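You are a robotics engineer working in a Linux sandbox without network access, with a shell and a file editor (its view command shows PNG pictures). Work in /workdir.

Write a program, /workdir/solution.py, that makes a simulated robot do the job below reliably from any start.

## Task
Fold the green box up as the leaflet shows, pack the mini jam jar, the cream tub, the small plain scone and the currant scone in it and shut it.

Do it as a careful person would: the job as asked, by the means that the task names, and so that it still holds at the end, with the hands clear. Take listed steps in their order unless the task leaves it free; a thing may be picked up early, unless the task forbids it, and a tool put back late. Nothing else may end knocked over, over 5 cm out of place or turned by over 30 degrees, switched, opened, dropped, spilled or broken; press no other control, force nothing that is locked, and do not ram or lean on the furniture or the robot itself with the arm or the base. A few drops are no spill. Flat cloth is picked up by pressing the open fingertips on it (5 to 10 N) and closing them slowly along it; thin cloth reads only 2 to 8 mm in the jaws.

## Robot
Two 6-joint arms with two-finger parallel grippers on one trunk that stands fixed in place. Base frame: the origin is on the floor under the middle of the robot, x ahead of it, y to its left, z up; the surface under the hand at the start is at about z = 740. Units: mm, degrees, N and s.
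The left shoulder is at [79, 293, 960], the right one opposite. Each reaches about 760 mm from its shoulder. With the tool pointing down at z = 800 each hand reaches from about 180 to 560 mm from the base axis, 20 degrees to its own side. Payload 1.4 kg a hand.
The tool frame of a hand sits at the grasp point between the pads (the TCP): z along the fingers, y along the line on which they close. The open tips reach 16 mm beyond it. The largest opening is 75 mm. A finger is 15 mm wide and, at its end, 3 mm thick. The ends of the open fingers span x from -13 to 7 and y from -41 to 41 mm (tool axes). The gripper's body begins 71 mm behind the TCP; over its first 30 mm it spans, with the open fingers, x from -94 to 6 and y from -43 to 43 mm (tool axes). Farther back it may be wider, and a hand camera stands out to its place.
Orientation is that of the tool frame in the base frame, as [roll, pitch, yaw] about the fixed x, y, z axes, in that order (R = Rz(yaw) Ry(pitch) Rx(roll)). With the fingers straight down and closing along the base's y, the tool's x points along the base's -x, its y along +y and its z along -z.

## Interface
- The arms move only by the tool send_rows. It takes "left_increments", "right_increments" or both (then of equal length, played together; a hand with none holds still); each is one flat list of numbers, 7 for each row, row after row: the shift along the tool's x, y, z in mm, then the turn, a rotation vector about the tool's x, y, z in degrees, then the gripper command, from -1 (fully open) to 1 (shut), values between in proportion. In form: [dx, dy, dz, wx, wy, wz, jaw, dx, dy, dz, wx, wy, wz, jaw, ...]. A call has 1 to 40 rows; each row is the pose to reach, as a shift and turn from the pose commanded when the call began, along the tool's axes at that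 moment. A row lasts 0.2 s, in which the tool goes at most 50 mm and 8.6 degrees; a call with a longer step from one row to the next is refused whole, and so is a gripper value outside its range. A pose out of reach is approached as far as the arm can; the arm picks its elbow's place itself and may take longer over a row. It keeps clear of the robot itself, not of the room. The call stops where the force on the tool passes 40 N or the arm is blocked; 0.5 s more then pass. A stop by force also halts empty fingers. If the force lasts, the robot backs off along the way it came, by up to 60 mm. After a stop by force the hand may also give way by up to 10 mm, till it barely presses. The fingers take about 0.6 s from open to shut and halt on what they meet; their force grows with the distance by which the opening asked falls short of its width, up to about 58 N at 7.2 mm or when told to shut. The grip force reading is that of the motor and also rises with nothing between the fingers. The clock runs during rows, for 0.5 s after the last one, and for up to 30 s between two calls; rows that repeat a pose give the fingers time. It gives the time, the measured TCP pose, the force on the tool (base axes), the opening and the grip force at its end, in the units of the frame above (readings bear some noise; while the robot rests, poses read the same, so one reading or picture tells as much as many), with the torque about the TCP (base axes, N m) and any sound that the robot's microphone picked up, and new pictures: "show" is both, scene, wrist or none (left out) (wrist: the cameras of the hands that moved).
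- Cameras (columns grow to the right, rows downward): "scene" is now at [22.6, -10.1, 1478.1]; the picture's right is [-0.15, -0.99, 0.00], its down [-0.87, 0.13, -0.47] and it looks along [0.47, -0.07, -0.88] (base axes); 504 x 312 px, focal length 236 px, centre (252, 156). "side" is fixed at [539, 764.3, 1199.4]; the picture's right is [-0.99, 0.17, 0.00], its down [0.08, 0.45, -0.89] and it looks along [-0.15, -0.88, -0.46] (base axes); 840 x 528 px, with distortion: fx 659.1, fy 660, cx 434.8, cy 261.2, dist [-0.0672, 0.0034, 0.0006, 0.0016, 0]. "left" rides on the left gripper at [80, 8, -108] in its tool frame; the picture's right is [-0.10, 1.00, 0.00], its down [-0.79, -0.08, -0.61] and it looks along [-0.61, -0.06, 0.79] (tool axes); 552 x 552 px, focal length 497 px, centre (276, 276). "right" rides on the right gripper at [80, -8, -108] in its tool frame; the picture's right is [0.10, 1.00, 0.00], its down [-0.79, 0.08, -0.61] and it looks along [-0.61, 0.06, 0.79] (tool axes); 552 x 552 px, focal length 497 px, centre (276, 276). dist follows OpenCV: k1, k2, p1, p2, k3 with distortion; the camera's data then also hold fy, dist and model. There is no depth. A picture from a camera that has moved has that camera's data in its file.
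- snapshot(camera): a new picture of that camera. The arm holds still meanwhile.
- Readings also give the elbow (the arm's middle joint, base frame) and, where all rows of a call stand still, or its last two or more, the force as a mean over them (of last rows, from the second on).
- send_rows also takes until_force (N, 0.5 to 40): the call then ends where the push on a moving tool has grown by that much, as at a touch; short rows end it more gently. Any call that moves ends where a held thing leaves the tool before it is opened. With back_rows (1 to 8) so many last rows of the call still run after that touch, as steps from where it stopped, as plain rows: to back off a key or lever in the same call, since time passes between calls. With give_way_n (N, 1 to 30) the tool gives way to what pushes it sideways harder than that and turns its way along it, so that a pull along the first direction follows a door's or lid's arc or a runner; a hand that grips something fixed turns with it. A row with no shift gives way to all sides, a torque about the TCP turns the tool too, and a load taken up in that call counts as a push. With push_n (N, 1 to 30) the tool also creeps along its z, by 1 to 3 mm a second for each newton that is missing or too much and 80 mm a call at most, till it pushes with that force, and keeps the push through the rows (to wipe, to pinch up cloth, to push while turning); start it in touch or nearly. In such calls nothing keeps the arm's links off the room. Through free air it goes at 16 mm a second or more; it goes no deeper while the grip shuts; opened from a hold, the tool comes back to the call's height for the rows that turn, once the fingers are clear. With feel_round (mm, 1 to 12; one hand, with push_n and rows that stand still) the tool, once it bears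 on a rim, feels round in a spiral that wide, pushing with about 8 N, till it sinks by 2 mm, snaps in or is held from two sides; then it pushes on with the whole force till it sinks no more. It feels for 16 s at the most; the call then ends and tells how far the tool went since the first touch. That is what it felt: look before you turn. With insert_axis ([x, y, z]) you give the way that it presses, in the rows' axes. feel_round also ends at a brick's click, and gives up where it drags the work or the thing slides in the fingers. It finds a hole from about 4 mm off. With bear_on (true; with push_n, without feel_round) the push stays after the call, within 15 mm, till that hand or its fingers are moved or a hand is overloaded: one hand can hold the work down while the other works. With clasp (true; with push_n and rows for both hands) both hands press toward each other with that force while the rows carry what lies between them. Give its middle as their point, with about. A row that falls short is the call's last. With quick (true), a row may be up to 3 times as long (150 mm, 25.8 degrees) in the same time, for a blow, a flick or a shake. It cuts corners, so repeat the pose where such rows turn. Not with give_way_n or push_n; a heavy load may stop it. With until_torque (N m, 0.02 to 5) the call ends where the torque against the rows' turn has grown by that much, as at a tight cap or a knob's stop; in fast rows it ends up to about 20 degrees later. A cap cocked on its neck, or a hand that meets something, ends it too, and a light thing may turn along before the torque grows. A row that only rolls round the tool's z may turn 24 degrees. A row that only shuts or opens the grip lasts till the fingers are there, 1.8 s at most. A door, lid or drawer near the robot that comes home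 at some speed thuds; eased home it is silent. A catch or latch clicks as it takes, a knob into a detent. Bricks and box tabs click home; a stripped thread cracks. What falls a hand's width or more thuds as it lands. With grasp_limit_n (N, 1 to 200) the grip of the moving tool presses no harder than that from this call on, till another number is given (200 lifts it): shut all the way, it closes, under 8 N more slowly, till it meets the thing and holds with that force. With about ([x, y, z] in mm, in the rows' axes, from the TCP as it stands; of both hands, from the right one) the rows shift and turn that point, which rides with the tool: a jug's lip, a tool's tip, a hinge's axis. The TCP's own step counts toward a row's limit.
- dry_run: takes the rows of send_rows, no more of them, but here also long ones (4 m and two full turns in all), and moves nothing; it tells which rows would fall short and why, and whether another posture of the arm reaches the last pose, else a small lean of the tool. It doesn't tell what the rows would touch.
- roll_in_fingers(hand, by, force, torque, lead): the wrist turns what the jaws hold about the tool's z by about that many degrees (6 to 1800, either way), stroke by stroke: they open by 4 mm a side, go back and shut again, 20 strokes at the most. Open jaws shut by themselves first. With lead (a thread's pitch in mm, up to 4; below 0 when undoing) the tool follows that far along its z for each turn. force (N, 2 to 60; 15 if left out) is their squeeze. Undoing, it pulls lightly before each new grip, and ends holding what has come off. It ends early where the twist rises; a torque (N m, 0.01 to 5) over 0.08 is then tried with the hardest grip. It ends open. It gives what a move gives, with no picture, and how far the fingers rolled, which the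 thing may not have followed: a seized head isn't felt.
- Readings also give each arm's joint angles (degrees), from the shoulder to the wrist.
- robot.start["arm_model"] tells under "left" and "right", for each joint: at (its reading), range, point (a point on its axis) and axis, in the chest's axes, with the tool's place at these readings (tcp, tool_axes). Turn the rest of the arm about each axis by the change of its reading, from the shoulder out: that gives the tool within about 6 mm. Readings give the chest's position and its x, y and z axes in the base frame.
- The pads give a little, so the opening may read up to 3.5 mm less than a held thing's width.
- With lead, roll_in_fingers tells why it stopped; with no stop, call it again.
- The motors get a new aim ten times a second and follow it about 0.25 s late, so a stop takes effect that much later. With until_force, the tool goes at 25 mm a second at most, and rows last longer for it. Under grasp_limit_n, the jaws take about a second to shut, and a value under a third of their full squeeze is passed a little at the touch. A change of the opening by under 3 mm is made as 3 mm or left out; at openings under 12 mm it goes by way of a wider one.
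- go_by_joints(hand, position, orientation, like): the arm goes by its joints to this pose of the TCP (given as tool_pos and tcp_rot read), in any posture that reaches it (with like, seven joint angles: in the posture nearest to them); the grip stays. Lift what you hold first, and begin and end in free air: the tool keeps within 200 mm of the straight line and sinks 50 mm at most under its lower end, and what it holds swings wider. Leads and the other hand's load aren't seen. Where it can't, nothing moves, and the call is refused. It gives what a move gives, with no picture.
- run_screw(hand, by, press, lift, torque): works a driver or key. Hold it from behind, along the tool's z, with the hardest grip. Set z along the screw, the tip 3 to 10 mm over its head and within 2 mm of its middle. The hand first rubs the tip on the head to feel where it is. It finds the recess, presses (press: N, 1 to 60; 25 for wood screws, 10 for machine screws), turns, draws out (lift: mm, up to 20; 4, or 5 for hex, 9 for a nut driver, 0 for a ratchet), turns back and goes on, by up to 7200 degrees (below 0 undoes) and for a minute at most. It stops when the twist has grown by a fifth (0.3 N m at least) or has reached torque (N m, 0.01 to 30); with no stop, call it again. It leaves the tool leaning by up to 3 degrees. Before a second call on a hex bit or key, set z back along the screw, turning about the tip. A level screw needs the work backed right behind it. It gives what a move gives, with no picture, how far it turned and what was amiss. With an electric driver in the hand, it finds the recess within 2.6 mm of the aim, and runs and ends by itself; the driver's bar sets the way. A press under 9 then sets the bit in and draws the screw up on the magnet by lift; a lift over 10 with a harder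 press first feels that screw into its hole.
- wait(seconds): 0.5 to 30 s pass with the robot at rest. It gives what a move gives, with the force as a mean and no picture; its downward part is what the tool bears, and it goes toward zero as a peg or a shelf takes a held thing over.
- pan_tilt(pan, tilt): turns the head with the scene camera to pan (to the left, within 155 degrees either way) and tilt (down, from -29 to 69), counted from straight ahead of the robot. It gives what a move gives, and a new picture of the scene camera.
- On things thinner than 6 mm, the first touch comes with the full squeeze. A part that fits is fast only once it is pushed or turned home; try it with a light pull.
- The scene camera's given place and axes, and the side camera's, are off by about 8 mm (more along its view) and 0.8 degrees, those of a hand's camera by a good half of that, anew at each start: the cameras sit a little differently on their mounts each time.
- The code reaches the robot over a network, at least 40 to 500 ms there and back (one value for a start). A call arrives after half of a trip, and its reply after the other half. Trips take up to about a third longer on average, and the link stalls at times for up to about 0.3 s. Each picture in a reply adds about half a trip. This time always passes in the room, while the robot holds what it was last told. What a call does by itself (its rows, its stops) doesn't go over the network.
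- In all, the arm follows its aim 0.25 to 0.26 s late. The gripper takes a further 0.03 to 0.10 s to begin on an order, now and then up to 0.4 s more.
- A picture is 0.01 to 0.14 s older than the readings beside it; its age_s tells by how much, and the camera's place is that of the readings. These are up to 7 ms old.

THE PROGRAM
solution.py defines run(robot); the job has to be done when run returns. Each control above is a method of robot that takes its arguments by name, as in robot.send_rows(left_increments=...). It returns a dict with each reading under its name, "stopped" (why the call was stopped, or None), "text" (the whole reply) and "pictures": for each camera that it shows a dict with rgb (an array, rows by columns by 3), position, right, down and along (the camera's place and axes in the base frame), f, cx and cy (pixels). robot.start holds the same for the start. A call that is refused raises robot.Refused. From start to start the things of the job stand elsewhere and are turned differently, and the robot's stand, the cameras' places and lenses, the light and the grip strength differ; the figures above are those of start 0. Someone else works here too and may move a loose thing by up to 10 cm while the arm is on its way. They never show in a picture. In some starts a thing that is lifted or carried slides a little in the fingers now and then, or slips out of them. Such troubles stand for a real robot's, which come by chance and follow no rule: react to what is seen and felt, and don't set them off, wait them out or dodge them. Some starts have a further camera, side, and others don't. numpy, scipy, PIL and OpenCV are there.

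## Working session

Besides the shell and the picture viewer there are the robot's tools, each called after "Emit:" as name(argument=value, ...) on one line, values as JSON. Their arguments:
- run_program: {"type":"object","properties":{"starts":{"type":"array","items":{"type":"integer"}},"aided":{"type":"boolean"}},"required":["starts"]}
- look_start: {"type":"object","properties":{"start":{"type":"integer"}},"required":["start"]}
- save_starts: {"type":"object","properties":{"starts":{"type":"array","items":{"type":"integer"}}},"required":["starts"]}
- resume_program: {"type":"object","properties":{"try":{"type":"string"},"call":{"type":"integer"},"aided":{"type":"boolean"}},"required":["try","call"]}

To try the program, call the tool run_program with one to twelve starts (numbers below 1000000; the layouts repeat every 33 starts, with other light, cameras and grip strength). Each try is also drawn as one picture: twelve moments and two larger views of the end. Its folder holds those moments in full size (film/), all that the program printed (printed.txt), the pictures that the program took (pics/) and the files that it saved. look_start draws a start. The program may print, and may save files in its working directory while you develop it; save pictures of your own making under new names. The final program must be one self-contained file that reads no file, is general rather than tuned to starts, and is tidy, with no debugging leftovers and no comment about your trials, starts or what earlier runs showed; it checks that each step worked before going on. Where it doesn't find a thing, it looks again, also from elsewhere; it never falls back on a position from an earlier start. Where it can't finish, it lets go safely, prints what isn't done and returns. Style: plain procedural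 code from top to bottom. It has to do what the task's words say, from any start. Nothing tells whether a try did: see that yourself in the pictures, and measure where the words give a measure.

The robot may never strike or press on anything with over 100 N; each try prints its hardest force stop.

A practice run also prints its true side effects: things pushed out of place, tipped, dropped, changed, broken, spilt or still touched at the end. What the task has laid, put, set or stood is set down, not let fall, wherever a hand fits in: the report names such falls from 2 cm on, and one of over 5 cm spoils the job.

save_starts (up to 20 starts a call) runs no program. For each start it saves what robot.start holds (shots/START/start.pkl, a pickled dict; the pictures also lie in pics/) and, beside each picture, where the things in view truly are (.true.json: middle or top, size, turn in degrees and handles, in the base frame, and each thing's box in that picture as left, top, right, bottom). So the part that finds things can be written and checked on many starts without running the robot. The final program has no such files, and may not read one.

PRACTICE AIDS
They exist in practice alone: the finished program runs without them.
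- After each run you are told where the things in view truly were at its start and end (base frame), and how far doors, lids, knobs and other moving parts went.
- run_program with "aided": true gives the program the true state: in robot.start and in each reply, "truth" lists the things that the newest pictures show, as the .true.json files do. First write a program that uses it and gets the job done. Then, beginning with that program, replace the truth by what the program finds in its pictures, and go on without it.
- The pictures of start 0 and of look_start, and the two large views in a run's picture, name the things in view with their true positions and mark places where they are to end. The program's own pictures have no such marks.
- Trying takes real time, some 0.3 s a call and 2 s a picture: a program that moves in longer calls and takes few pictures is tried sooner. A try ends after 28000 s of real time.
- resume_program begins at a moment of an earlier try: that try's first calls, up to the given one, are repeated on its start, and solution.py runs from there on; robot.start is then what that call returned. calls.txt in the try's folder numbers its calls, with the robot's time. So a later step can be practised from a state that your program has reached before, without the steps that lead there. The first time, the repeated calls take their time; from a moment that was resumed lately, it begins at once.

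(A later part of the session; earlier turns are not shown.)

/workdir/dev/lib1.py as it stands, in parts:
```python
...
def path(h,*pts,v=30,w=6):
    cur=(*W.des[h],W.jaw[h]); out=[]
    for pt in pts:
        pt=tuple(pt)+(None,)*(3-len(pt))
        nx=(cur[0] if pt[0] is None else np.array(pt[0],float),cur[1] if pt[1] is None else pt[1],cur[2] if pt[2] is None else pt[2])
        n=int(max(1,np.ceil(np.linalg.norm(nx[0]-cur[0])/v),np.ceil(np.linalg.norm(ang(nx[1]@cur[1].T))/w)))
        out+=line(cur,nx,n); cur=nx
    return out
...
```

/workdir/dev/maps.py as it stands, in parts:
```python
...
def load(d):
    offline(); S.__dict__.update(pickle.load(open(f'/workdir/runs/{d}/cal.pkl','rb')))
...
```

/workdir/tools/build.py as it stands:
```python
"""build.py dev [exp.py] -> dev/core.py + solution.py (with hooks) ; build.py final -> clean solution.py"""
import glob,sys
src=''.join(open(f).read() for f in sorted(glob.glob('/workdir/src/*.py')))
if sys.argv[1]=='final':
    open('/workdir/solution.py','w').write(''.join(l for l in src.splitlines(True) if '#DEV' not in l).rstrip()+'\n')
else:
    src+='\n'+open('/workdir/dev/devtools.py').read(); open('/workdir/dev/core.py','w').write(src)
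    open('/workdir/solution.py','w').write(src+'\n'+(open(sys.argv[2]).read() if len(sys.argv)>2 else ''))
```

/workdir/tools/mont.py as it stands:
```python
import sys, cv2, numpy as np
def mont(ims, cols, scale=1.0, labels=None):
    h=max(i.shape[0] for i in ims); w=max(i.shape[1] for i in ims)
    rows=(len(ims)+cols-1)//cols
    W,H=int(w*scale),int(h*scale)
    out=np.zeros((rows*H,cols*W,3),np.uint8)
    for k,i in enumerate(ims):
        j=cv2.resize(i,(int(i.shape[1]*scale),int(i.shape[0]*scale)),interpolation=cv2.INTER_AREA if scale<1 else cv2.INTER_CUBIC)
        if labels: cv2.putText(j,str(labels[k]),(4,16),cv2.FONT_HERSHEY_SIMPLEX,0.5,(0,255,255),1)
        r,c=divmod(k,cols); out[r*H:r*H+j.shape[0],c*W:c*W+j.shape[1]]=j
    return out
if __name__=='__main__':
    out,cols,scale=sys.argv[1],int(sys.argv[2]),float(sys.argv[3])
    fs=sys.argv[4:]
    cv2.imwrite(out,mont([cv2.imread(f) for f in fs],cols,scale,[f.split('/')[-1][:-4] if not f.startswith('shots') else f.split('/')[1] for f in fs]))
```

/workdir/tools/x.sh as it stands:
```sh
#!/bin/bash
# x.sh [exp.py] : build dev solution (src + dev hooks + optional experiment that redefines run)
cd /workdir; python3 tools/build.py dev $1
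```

Emit:
save_starts(starts=[999,2000,2001,2002,2003,2004,2005,2006,2007,2008,2009,2010,2011,2012,2013,2014,2015,2016,2017,2018])

```text
shots/999: start.pkl, pics/000_scene.true.json, pics/000_right.true.json, pics/000_left.true.json, pics/000_side.true.json
shots/2000: start.pkl, pics/000_scene.true.json, pics/000_right.true.json, pics/000_left.true.json, pics/000_side.true.json
shots/2001: start.pkl, pics/000_scene.true.json, pics/000_right.true.json, pics/000_left.true.json, pics/000_side.true.json
shots/2002: start.pkl, pics/000_scene.true.json, pics/000_right.true.json, pics/000_left.true.json, pics/000_side.true.json
shots/2003: start.pkl, pics/000_scene.true.json, pics/000_right.true.json, pics/000_left.true.json, pics/000_side.true.json
shots/2004: start.pkl, pics/000_scene.true.json, pics/000_right.true.json, pics/000_left.true.json, pics/000_side.true.json
shots/2005: start.pkl, pics/000_scene.true.json, pics/000_right.true.json, pics/000_left.true.json, pics/000_side.true.json
shots/2006: start.pkl, pics/000_scene.true.json, pics/000_right.true.json, pics/000_left.true.json, pics/000_side.true.json
shots/2007: start.pkl, pics/000_scene.true.json, pics/000_right.true.json, pics/000_left.true.json, pics/000_side.true.json
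shots/2008: start.pkl, pics/000_scene.true.json, pics/000_right.true.json, pics/000_left.true.json, pics/000_side.true.json
shots/2009: start.pkl, pics/000_scene.true.json, pics/000_right.true.json, pics/000_left.true.json, pics/000_side.true.json
shots/2010: start.pkl, pics/000_scene.true.json, pics/000_right.true.json, pics/000_left.true.json, pics/000_side.true.json
shots/2011: start.pkl, pics/000_scene.true.json, pics/000_right.true.json, pics/000_left.true.json, pics/000_side.true.json
shots/2012: start.pkl, pics/000_scene.true.json, pics/000_right.true.json, pics/000_left.true.json, pics/000_side.true.json
shots/2013: start.pkl, pics/000_scene.true.json, pics/000_right.true.json, pics/000_left.true.json, pics/000_side.true.json
shots/2014: start.pkl, pics/000_scene.true.json, pics/000_right.true.json, pics/000_left.true.json, pics/000_side.true.json
shots/2015: start.pkl, pics/000_scene.true.json, pics/000_right.true.json, pics/000_left.true.json, pics/000_side.true.json
shots/2016: start.pkl, pics/000_scene.true.json, pics/000_right.true.json, pics/000_left.true.json, pics/000_side.true.json
shots/2017: start.pkl, pics/000_scene.true.json, pics/000_right.true.json, pics/000_left.true.json, pics/000_side.true.json
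shots/2018: start.pkl, pics/000_scene.true.json, pics/000_right.true.json, pics/000_left.true.json, pics/000_side.true.json
```

```bash
cd /workdir && cat > dev/lights.py <<'E'
import cv2,glob,os,sys,numpy as np
fs={}
for d in glob.glob('/workdir/shots/*'):
    f=glob.glob(d+'/pics/*scene.png')
    if f: fs[int(os.path.basename(d))]=f[0]
for d in glob.glob('/workdir/runs/*_start*'):
    k=int(d.split('start')[-1]); f=d+'/pics/000_scene.png'
    if os.path.exists(f) and k not in fs and k>=330: fs[k]=f
ks=sorted(fs); print(len(ks))
lo,hi=int(sys.argv[1]),int(sys.argv[2])
ims=[]
for k in ks[lo:hi]:
    im=cv2.resize(cv2.imread(fs[k]),(189,117),interpolation=cv2.INTER_AREA); cv2.putText(im,str(k),(3,12),0,.4,(0,255,255)); ims.append(im)
cols=10
while len(ims)%cols: ims.append(0*ims[0])
cv2.imwrite('/workdir/view/a.png',np.vstack([np.hstack(ims[i:i+cols]) for i in range(0,len(ims),cols)]))
E
rm -f view/a.png; python3 dev/lights.py 45 145
```

```text
134
```

View /workdir/view/a.png

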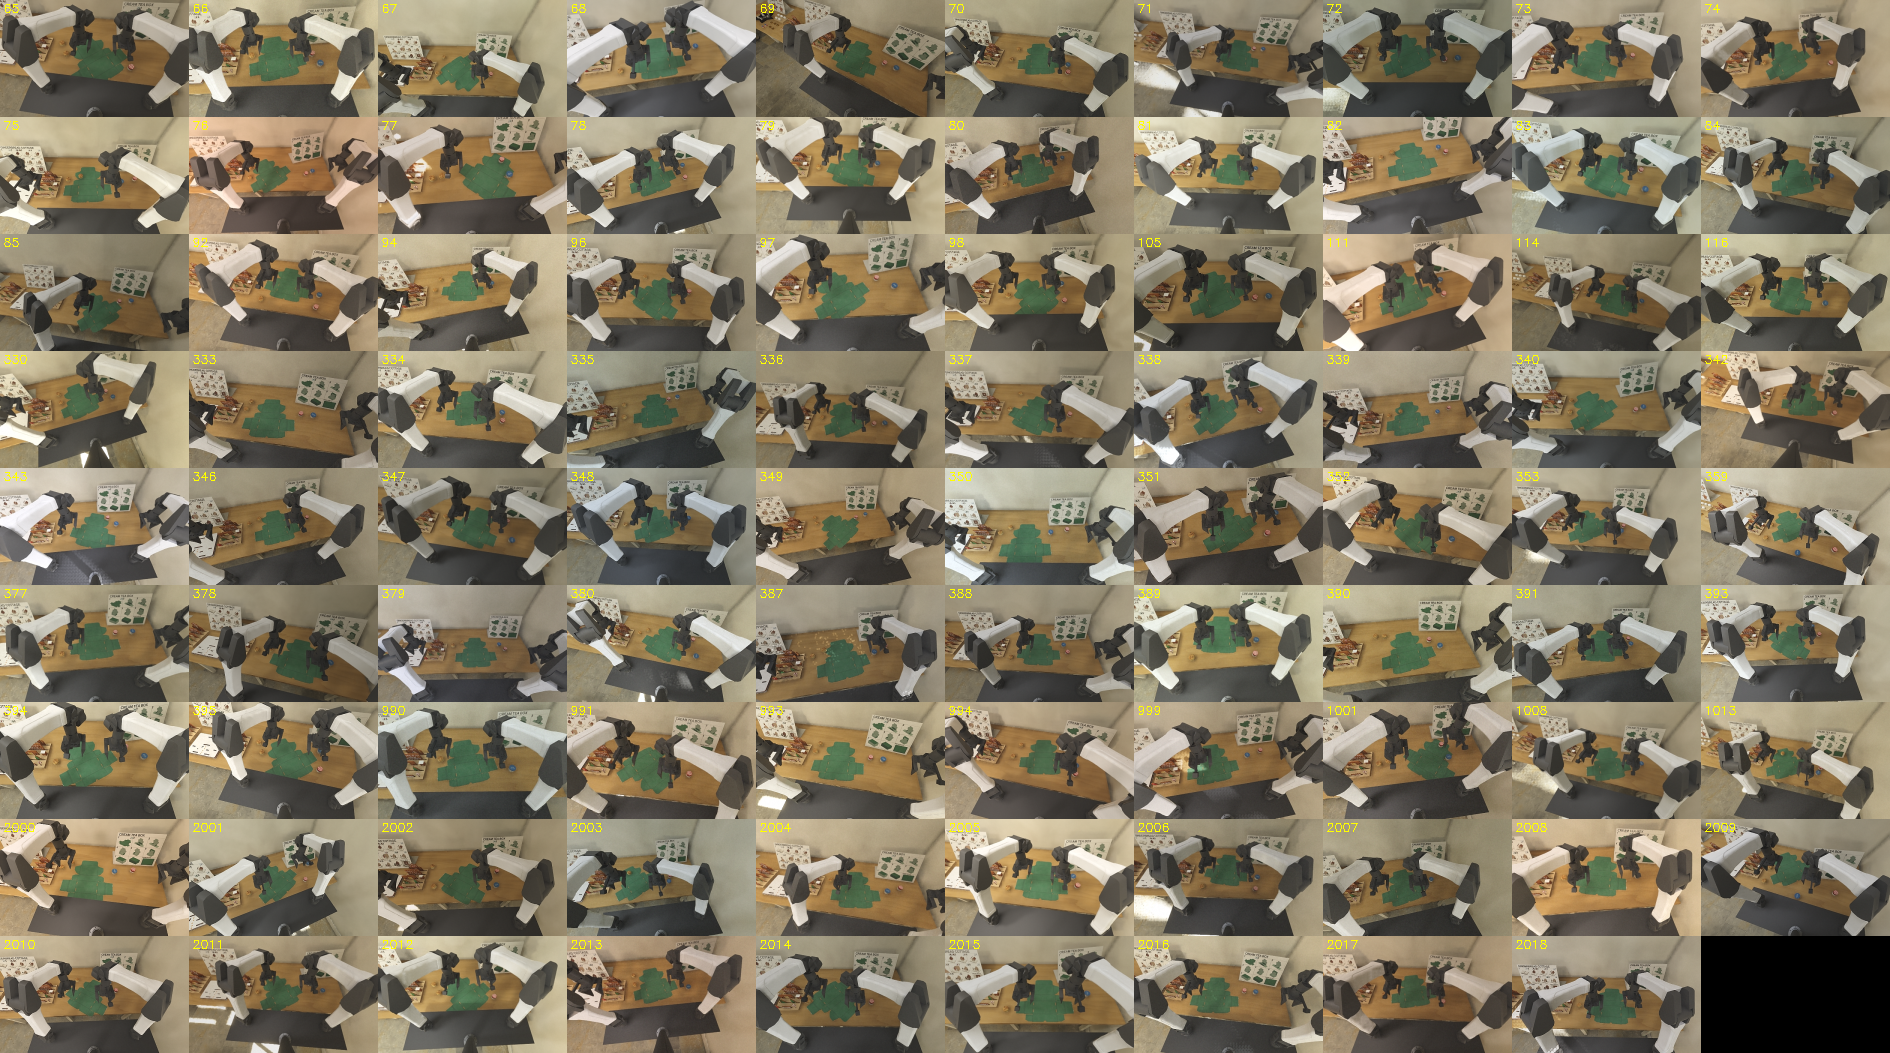

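```bash
cd /workdir && rm -f view/a.png && python3 tools/mont.py view/a.png 3 1.2 shots/77/pics/000_scene.png runs/096_start387/pics/004_scene.png shots/999/pics/000_scene.png shots/2003/pics/000_scene.png shots/2012/pics/000_scene.png shots/2009/pics/000_scene.png
```

```text
(no output)
```

View /workdir/view/a.png

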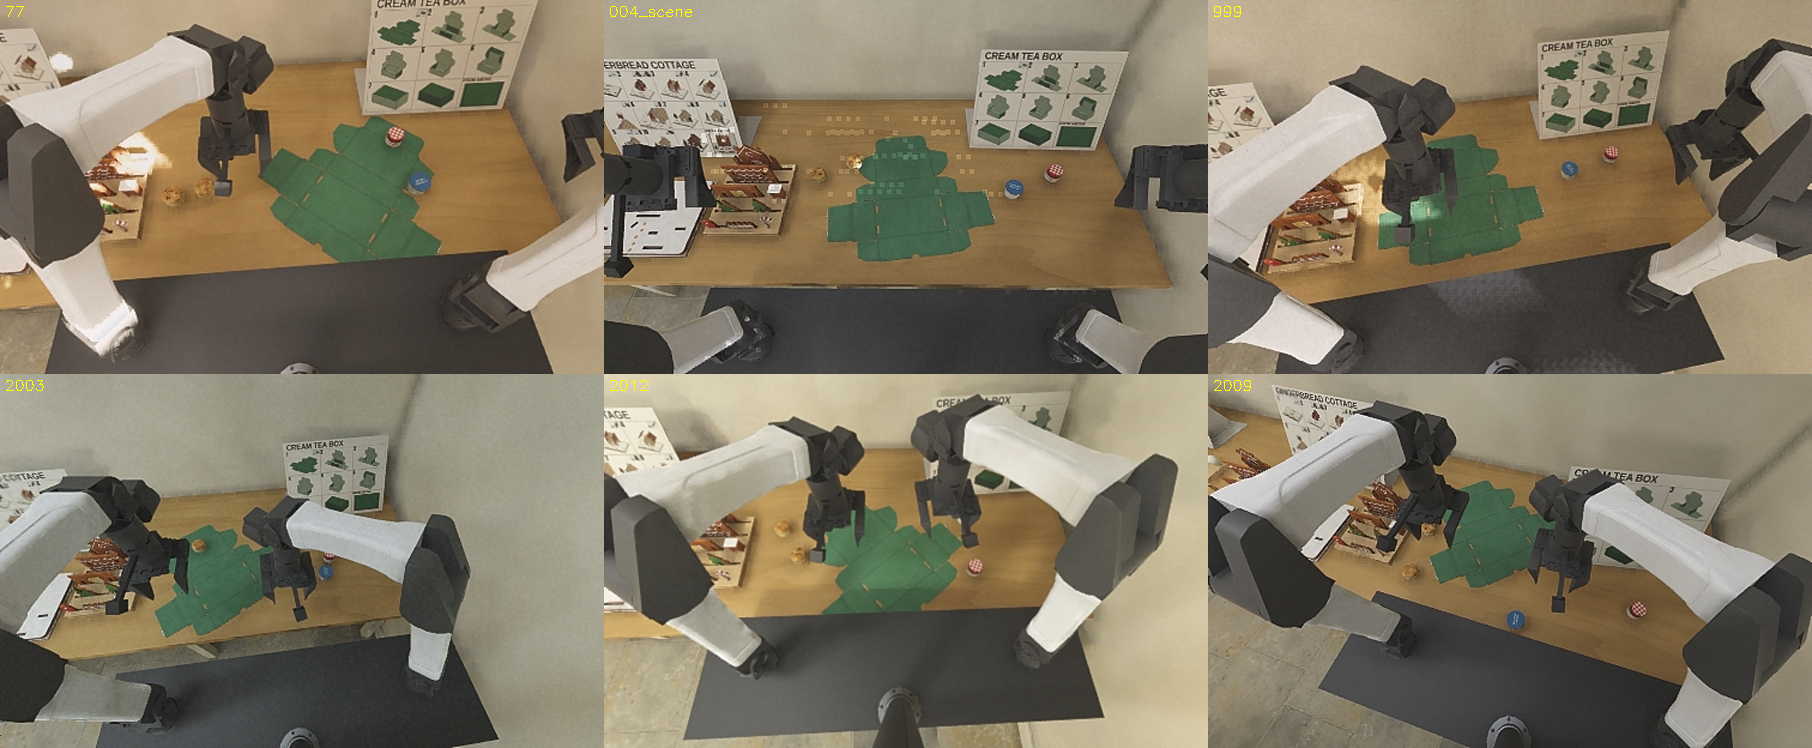

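```bash
cd /workdir && rm -f view/a.png && python3 - <<'E'
import cv2,numpy as np
d='runs/097_start999/pics/'
s=cv2.imread(d+'036_scene.png')[115:215,120:240]
ims=[cv2.resize(s,(552,460),interpolation=cv2.INTER_NEAREST)]
ims[0]=np.vstack([ims[0],np.zeros((92,552,3),np.uint8)])
for f in ('000_left','006_left','011_left','014_left','017_left'): ims.append(cv2.imread(d+f+'.png'))
cv2.imwrite('view/a.png',np.vstack([np.hstack(ims[:3]),np.hstack(ims[3:])]))
s=cv2.imread(d+'036_scene.png')[...,::-1]
print(s[158,168:186]); print(s[170,160:166]); print(s[148,206:216])
E
```

```text
[[193 151  86]
 [206 164  97]
 [223 182 116]
 [231 192 131]
 [244 205 146]
 [234 194 134]
 [231 189 130]
 [238 196 136]
 [221 181 122]
 [236 195 139]
 [244 209 155]
 [224 194 142]
 [233 207 160]
 [246 222 177]
 [250 223 177]
 [216 186 132]
 [218 184 128]
 [216 184 124]]
[[215 178 120]
 [213 174 116]
 [217 180 118]
 [213 177 116]
 [231 196 136]
 [235 203 144]]
[[162 119  64]
 [162 116  60]
 [166 121  65]
 [167 123  69]
 [149 105  55]
 [148 101  52]
 [164 117  68]
 [167 122  70]
 [164 119  68]
 [148 107  55]]
```

View /workdir/view/a.png

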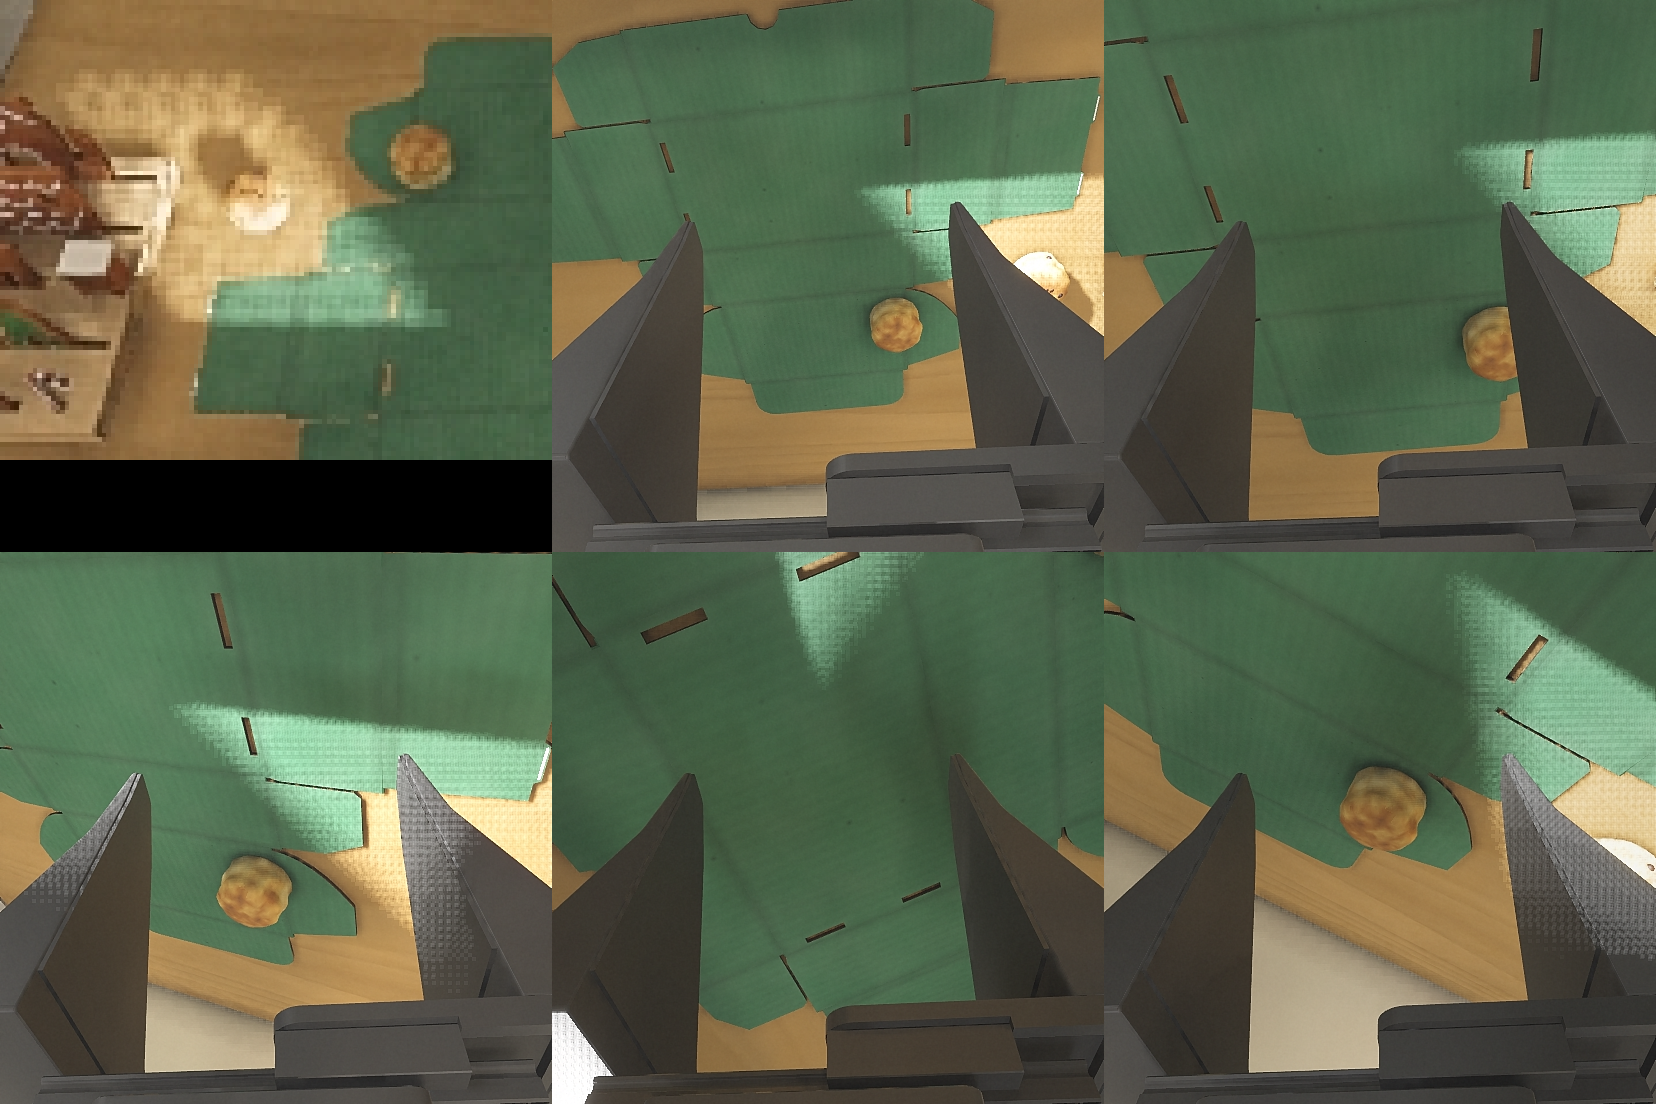

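```bash
cd /workdir; ls -d runs/*_start359 runs/*_start29 runs/*_start62 2>/dev/null; cat dev/maps.py; cat dev/world.py | head -60; python3 - <<'E'
import json,glob
for k in (29,2009):
  T={}
  for f in glob.glob(f'/workdir/shots/{k}/pics/*.true.json'):
    d=json.load(open(f)); d=d if isinstance(d,list) else d['things']
    for t in d: T[t['name']]=t
  for n,t in T.items():
    if 'green box ' not in n: print(k,n,t.get('centre'),t.get('size'),t.get('yaw'))
E
```

```text
runs/087_start29
runs/089_start29
runs/092_start359
import sys, pickle, glob; sys.path.insert(0,'/workdir/dev')
from core import *
def load(d):
    offline(); S.__dict__.update(pickle.load(open(f'/workdir/runs/{d}/cal.pkl','rb')))
def draw(path):
    im=np.dstack([np.uint8(np.clip(S.air_room*4,0,160)+60*(S.floor_room>0))]*3); im=cv2.resize(im,None,fx=2,fy=2)
    px=lambda p: np.int32((np.asarray(p)-TABLE[0,0])/CELL*2)
    for k,b in enumerate(path):
        c=(0,160,0) if k==0 else (0,0,255) if k==len(path)-1 else (255,150,0)
        for p in px(turned(EDGE_POINT[EDGE_CUT][:,:2],b[2])+b[:2]): cv2.circle(im,p.tolist(),0,c,-1)
    for n,p in S.things.items(): cv2.circle(im,px(p).tolist(),12,(0,200,255),1)
    return im[::-1][30:]
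def gap(b): return room(S.air_room, turned(OUTLINE,b[2])+b[:2]).min()
if __name__=='__main__':
    ims=[]
    for d in sys.argv[1:]:
        load(d); site=choose_site(); path=[S.x[BOX].copy()]
        while len(path)<25 and np.linalg.norm((path[-1]-site)[:2])+abs(wrap(path[-1][2]))>1: path.append(next_stage(path[-1],site))
        print(d,site,[(*b.round().astype(int).tolist(),round(gap(b))) for b in path]); ims.append(draw(path))
    ims+=[0*ims[0]]*(len(ims)%2)
    cv2.imwrite('/workdir/view/a.png',np.vstack([np.hstack(ims[i:i+2]) for i in range(0,len(ims),2)]))
"""layouts from the saved starts: obstacles by the gingerbread stand's place"""
import sys; sys.path.insert(0,'/workdir/dev')
import numpy as np
ITEMS={'cane':(86,-100,31,8,84),'fence':(2,-100,75,7,53),'fir':(48,-50,60,7,94),'fir2':(-48,-50,60,7,83),'chimney':(83,0,36,28,67),'side':(-31,0,128,7,81),'roof':(0,50,136,7,108),'gable':(0,100,136,7,142),'rack':(0,0,210,240,22)}
def boxes(s):
    x,y=s; B={'rack '+n:((x+a-w/2,y+b-d/2,0),(x+a+w/2,y+b+d/2,h)) for n,(a,b,w,d,h) in ITEMS.items()}
    x0,y0=35+1.29*(x+620),592+1.35*(y-399)
    for i in range(6): B[f'leaflet {i}']=((x0,y0+30*i,0),(x0+430,y0+200,22+43*i))
    B['leaflet r']=((x0+220,y0-25,0),(x0+440,y0+30,30))
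    B.update({'gleaf':((x-420,y+190,0),(x+30,y+330,290)),'board':((x-420,y-200,0),(x-160,y+80,20)),'wall':((x+1160,-500,-500),(x+2000,1500,1500))})
    return B
def wood(s,eye,P):
    x,y=s; ok=(P[...,0]<x+1145)&(P[...,1]>y-250)&(P[...,1]<y+400)
    d=np.dstack([P,np.zeros(P.shape[:2])])-eye
    for n,(lo,hi) in boxes(s).items():
        a,b=(np.array(lo)-eye)/d,(np.array(hi)-eye)/d
        t0,t1=np.minimum(a,b).max(-1),np.maximum(a,b).min(-1); ok&=~((t0<=t1)&(t0<1.001)&(t1>0))
    return ok
29 green box [471.0, 192.0, 742.0] [206.0, 123.0, 3.0] -47.0
29 mini jam jar [352.0, -271.0, 761.0] [43.0, 43.0, 42.0] -131.0
29 cream tub [219.0, 62.0, 757.0] [52.0, 52.0, 35.0] 8.0
29 small plain scone [273.0, 431.0, 758.0] [49.0, 49.0, 36.0] -168.0
29 currant scone [447.0, 449.0, 758.0] [49.0, 49.0, 36.0] 175.0
29 striped candy cane [299.0, 534.0, 786.0] [31.0, 8.0, 76.0] -90.0
29 gingerbread chimney [399.0, 537.0, 784.0] [36.0, 28.0, 45.0] -90.0
29 pointed fir biscuit [349.0, 572.0, 791.0] [60.0, 7.0, 86.0] -90.0
2009 green box [471.0, 192.0, 742.0] [206.0, 123.0, 3.0] -47.0
2009 mini jam jar [352.0, -271.0, 761.0] [43.0, 43.0, 42.0] -131.0
2009 cream tub [219.0, 62.0, 757.0] [52.0, 52.0, 35.0] 8.0
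2009 small plain scone [273.0, 431.0, 758.0] [49.0, 49.0, 36.0] -168.0
2009 currant scone [447.0, 449.0, 758.0] [49.0, 49.0, 36.0] 175.0
2009 striped candy cane [299.0, 534.0, 786.0] [31.0, 8.0, 76.0] -90.0
2009 gingerbread chimney [399.0, 537.0, 784.0] [36.0, 28.0, 45.0] -90.0
```

```bash
cd /workdir && tools/x.sh >/dev/null; rm -f view/a.png && python3 dev/maps.py 092_start359 && python3 - <<'E'
import cv2,numpy as np
a=cv2.imread('view/a.png')[:, :700]
s=cv2.resize(cv2.imread('runs/092_start359/pics/004_scene.png'),None,fx=2,fy=2)
import glob
side=glob.glob('shots/29/pics/*side.png')+glob.glob('shots/2009/pics/*side.png')
print(side,a.shape,s.shape)
H=624+528
c=np.zeros((H,1708,3),np.uint8); c[:624,:1008]=s; c[:a.shape[0],1008:1708]=a
if side: c[624:,:840]=cv2.imread(side[0])
cv2.imwrite('view/a.png',c)
E
```

```text
092_start359 [-130.  395.    0.] [(-195, 479, 43, 11), (-221, 499, 29, 0), (-239, 416, 19, 13), (-232, 370, 10, 13), (-181, 358, 5, 35), (-180, 365, 2, 28), (-130, 395, 0, 0)]
['shots/29/pics/000_side.png', 'shots/2009/pics/000_side.png'] (370, 700, 3) (624, 1008, 3)
```

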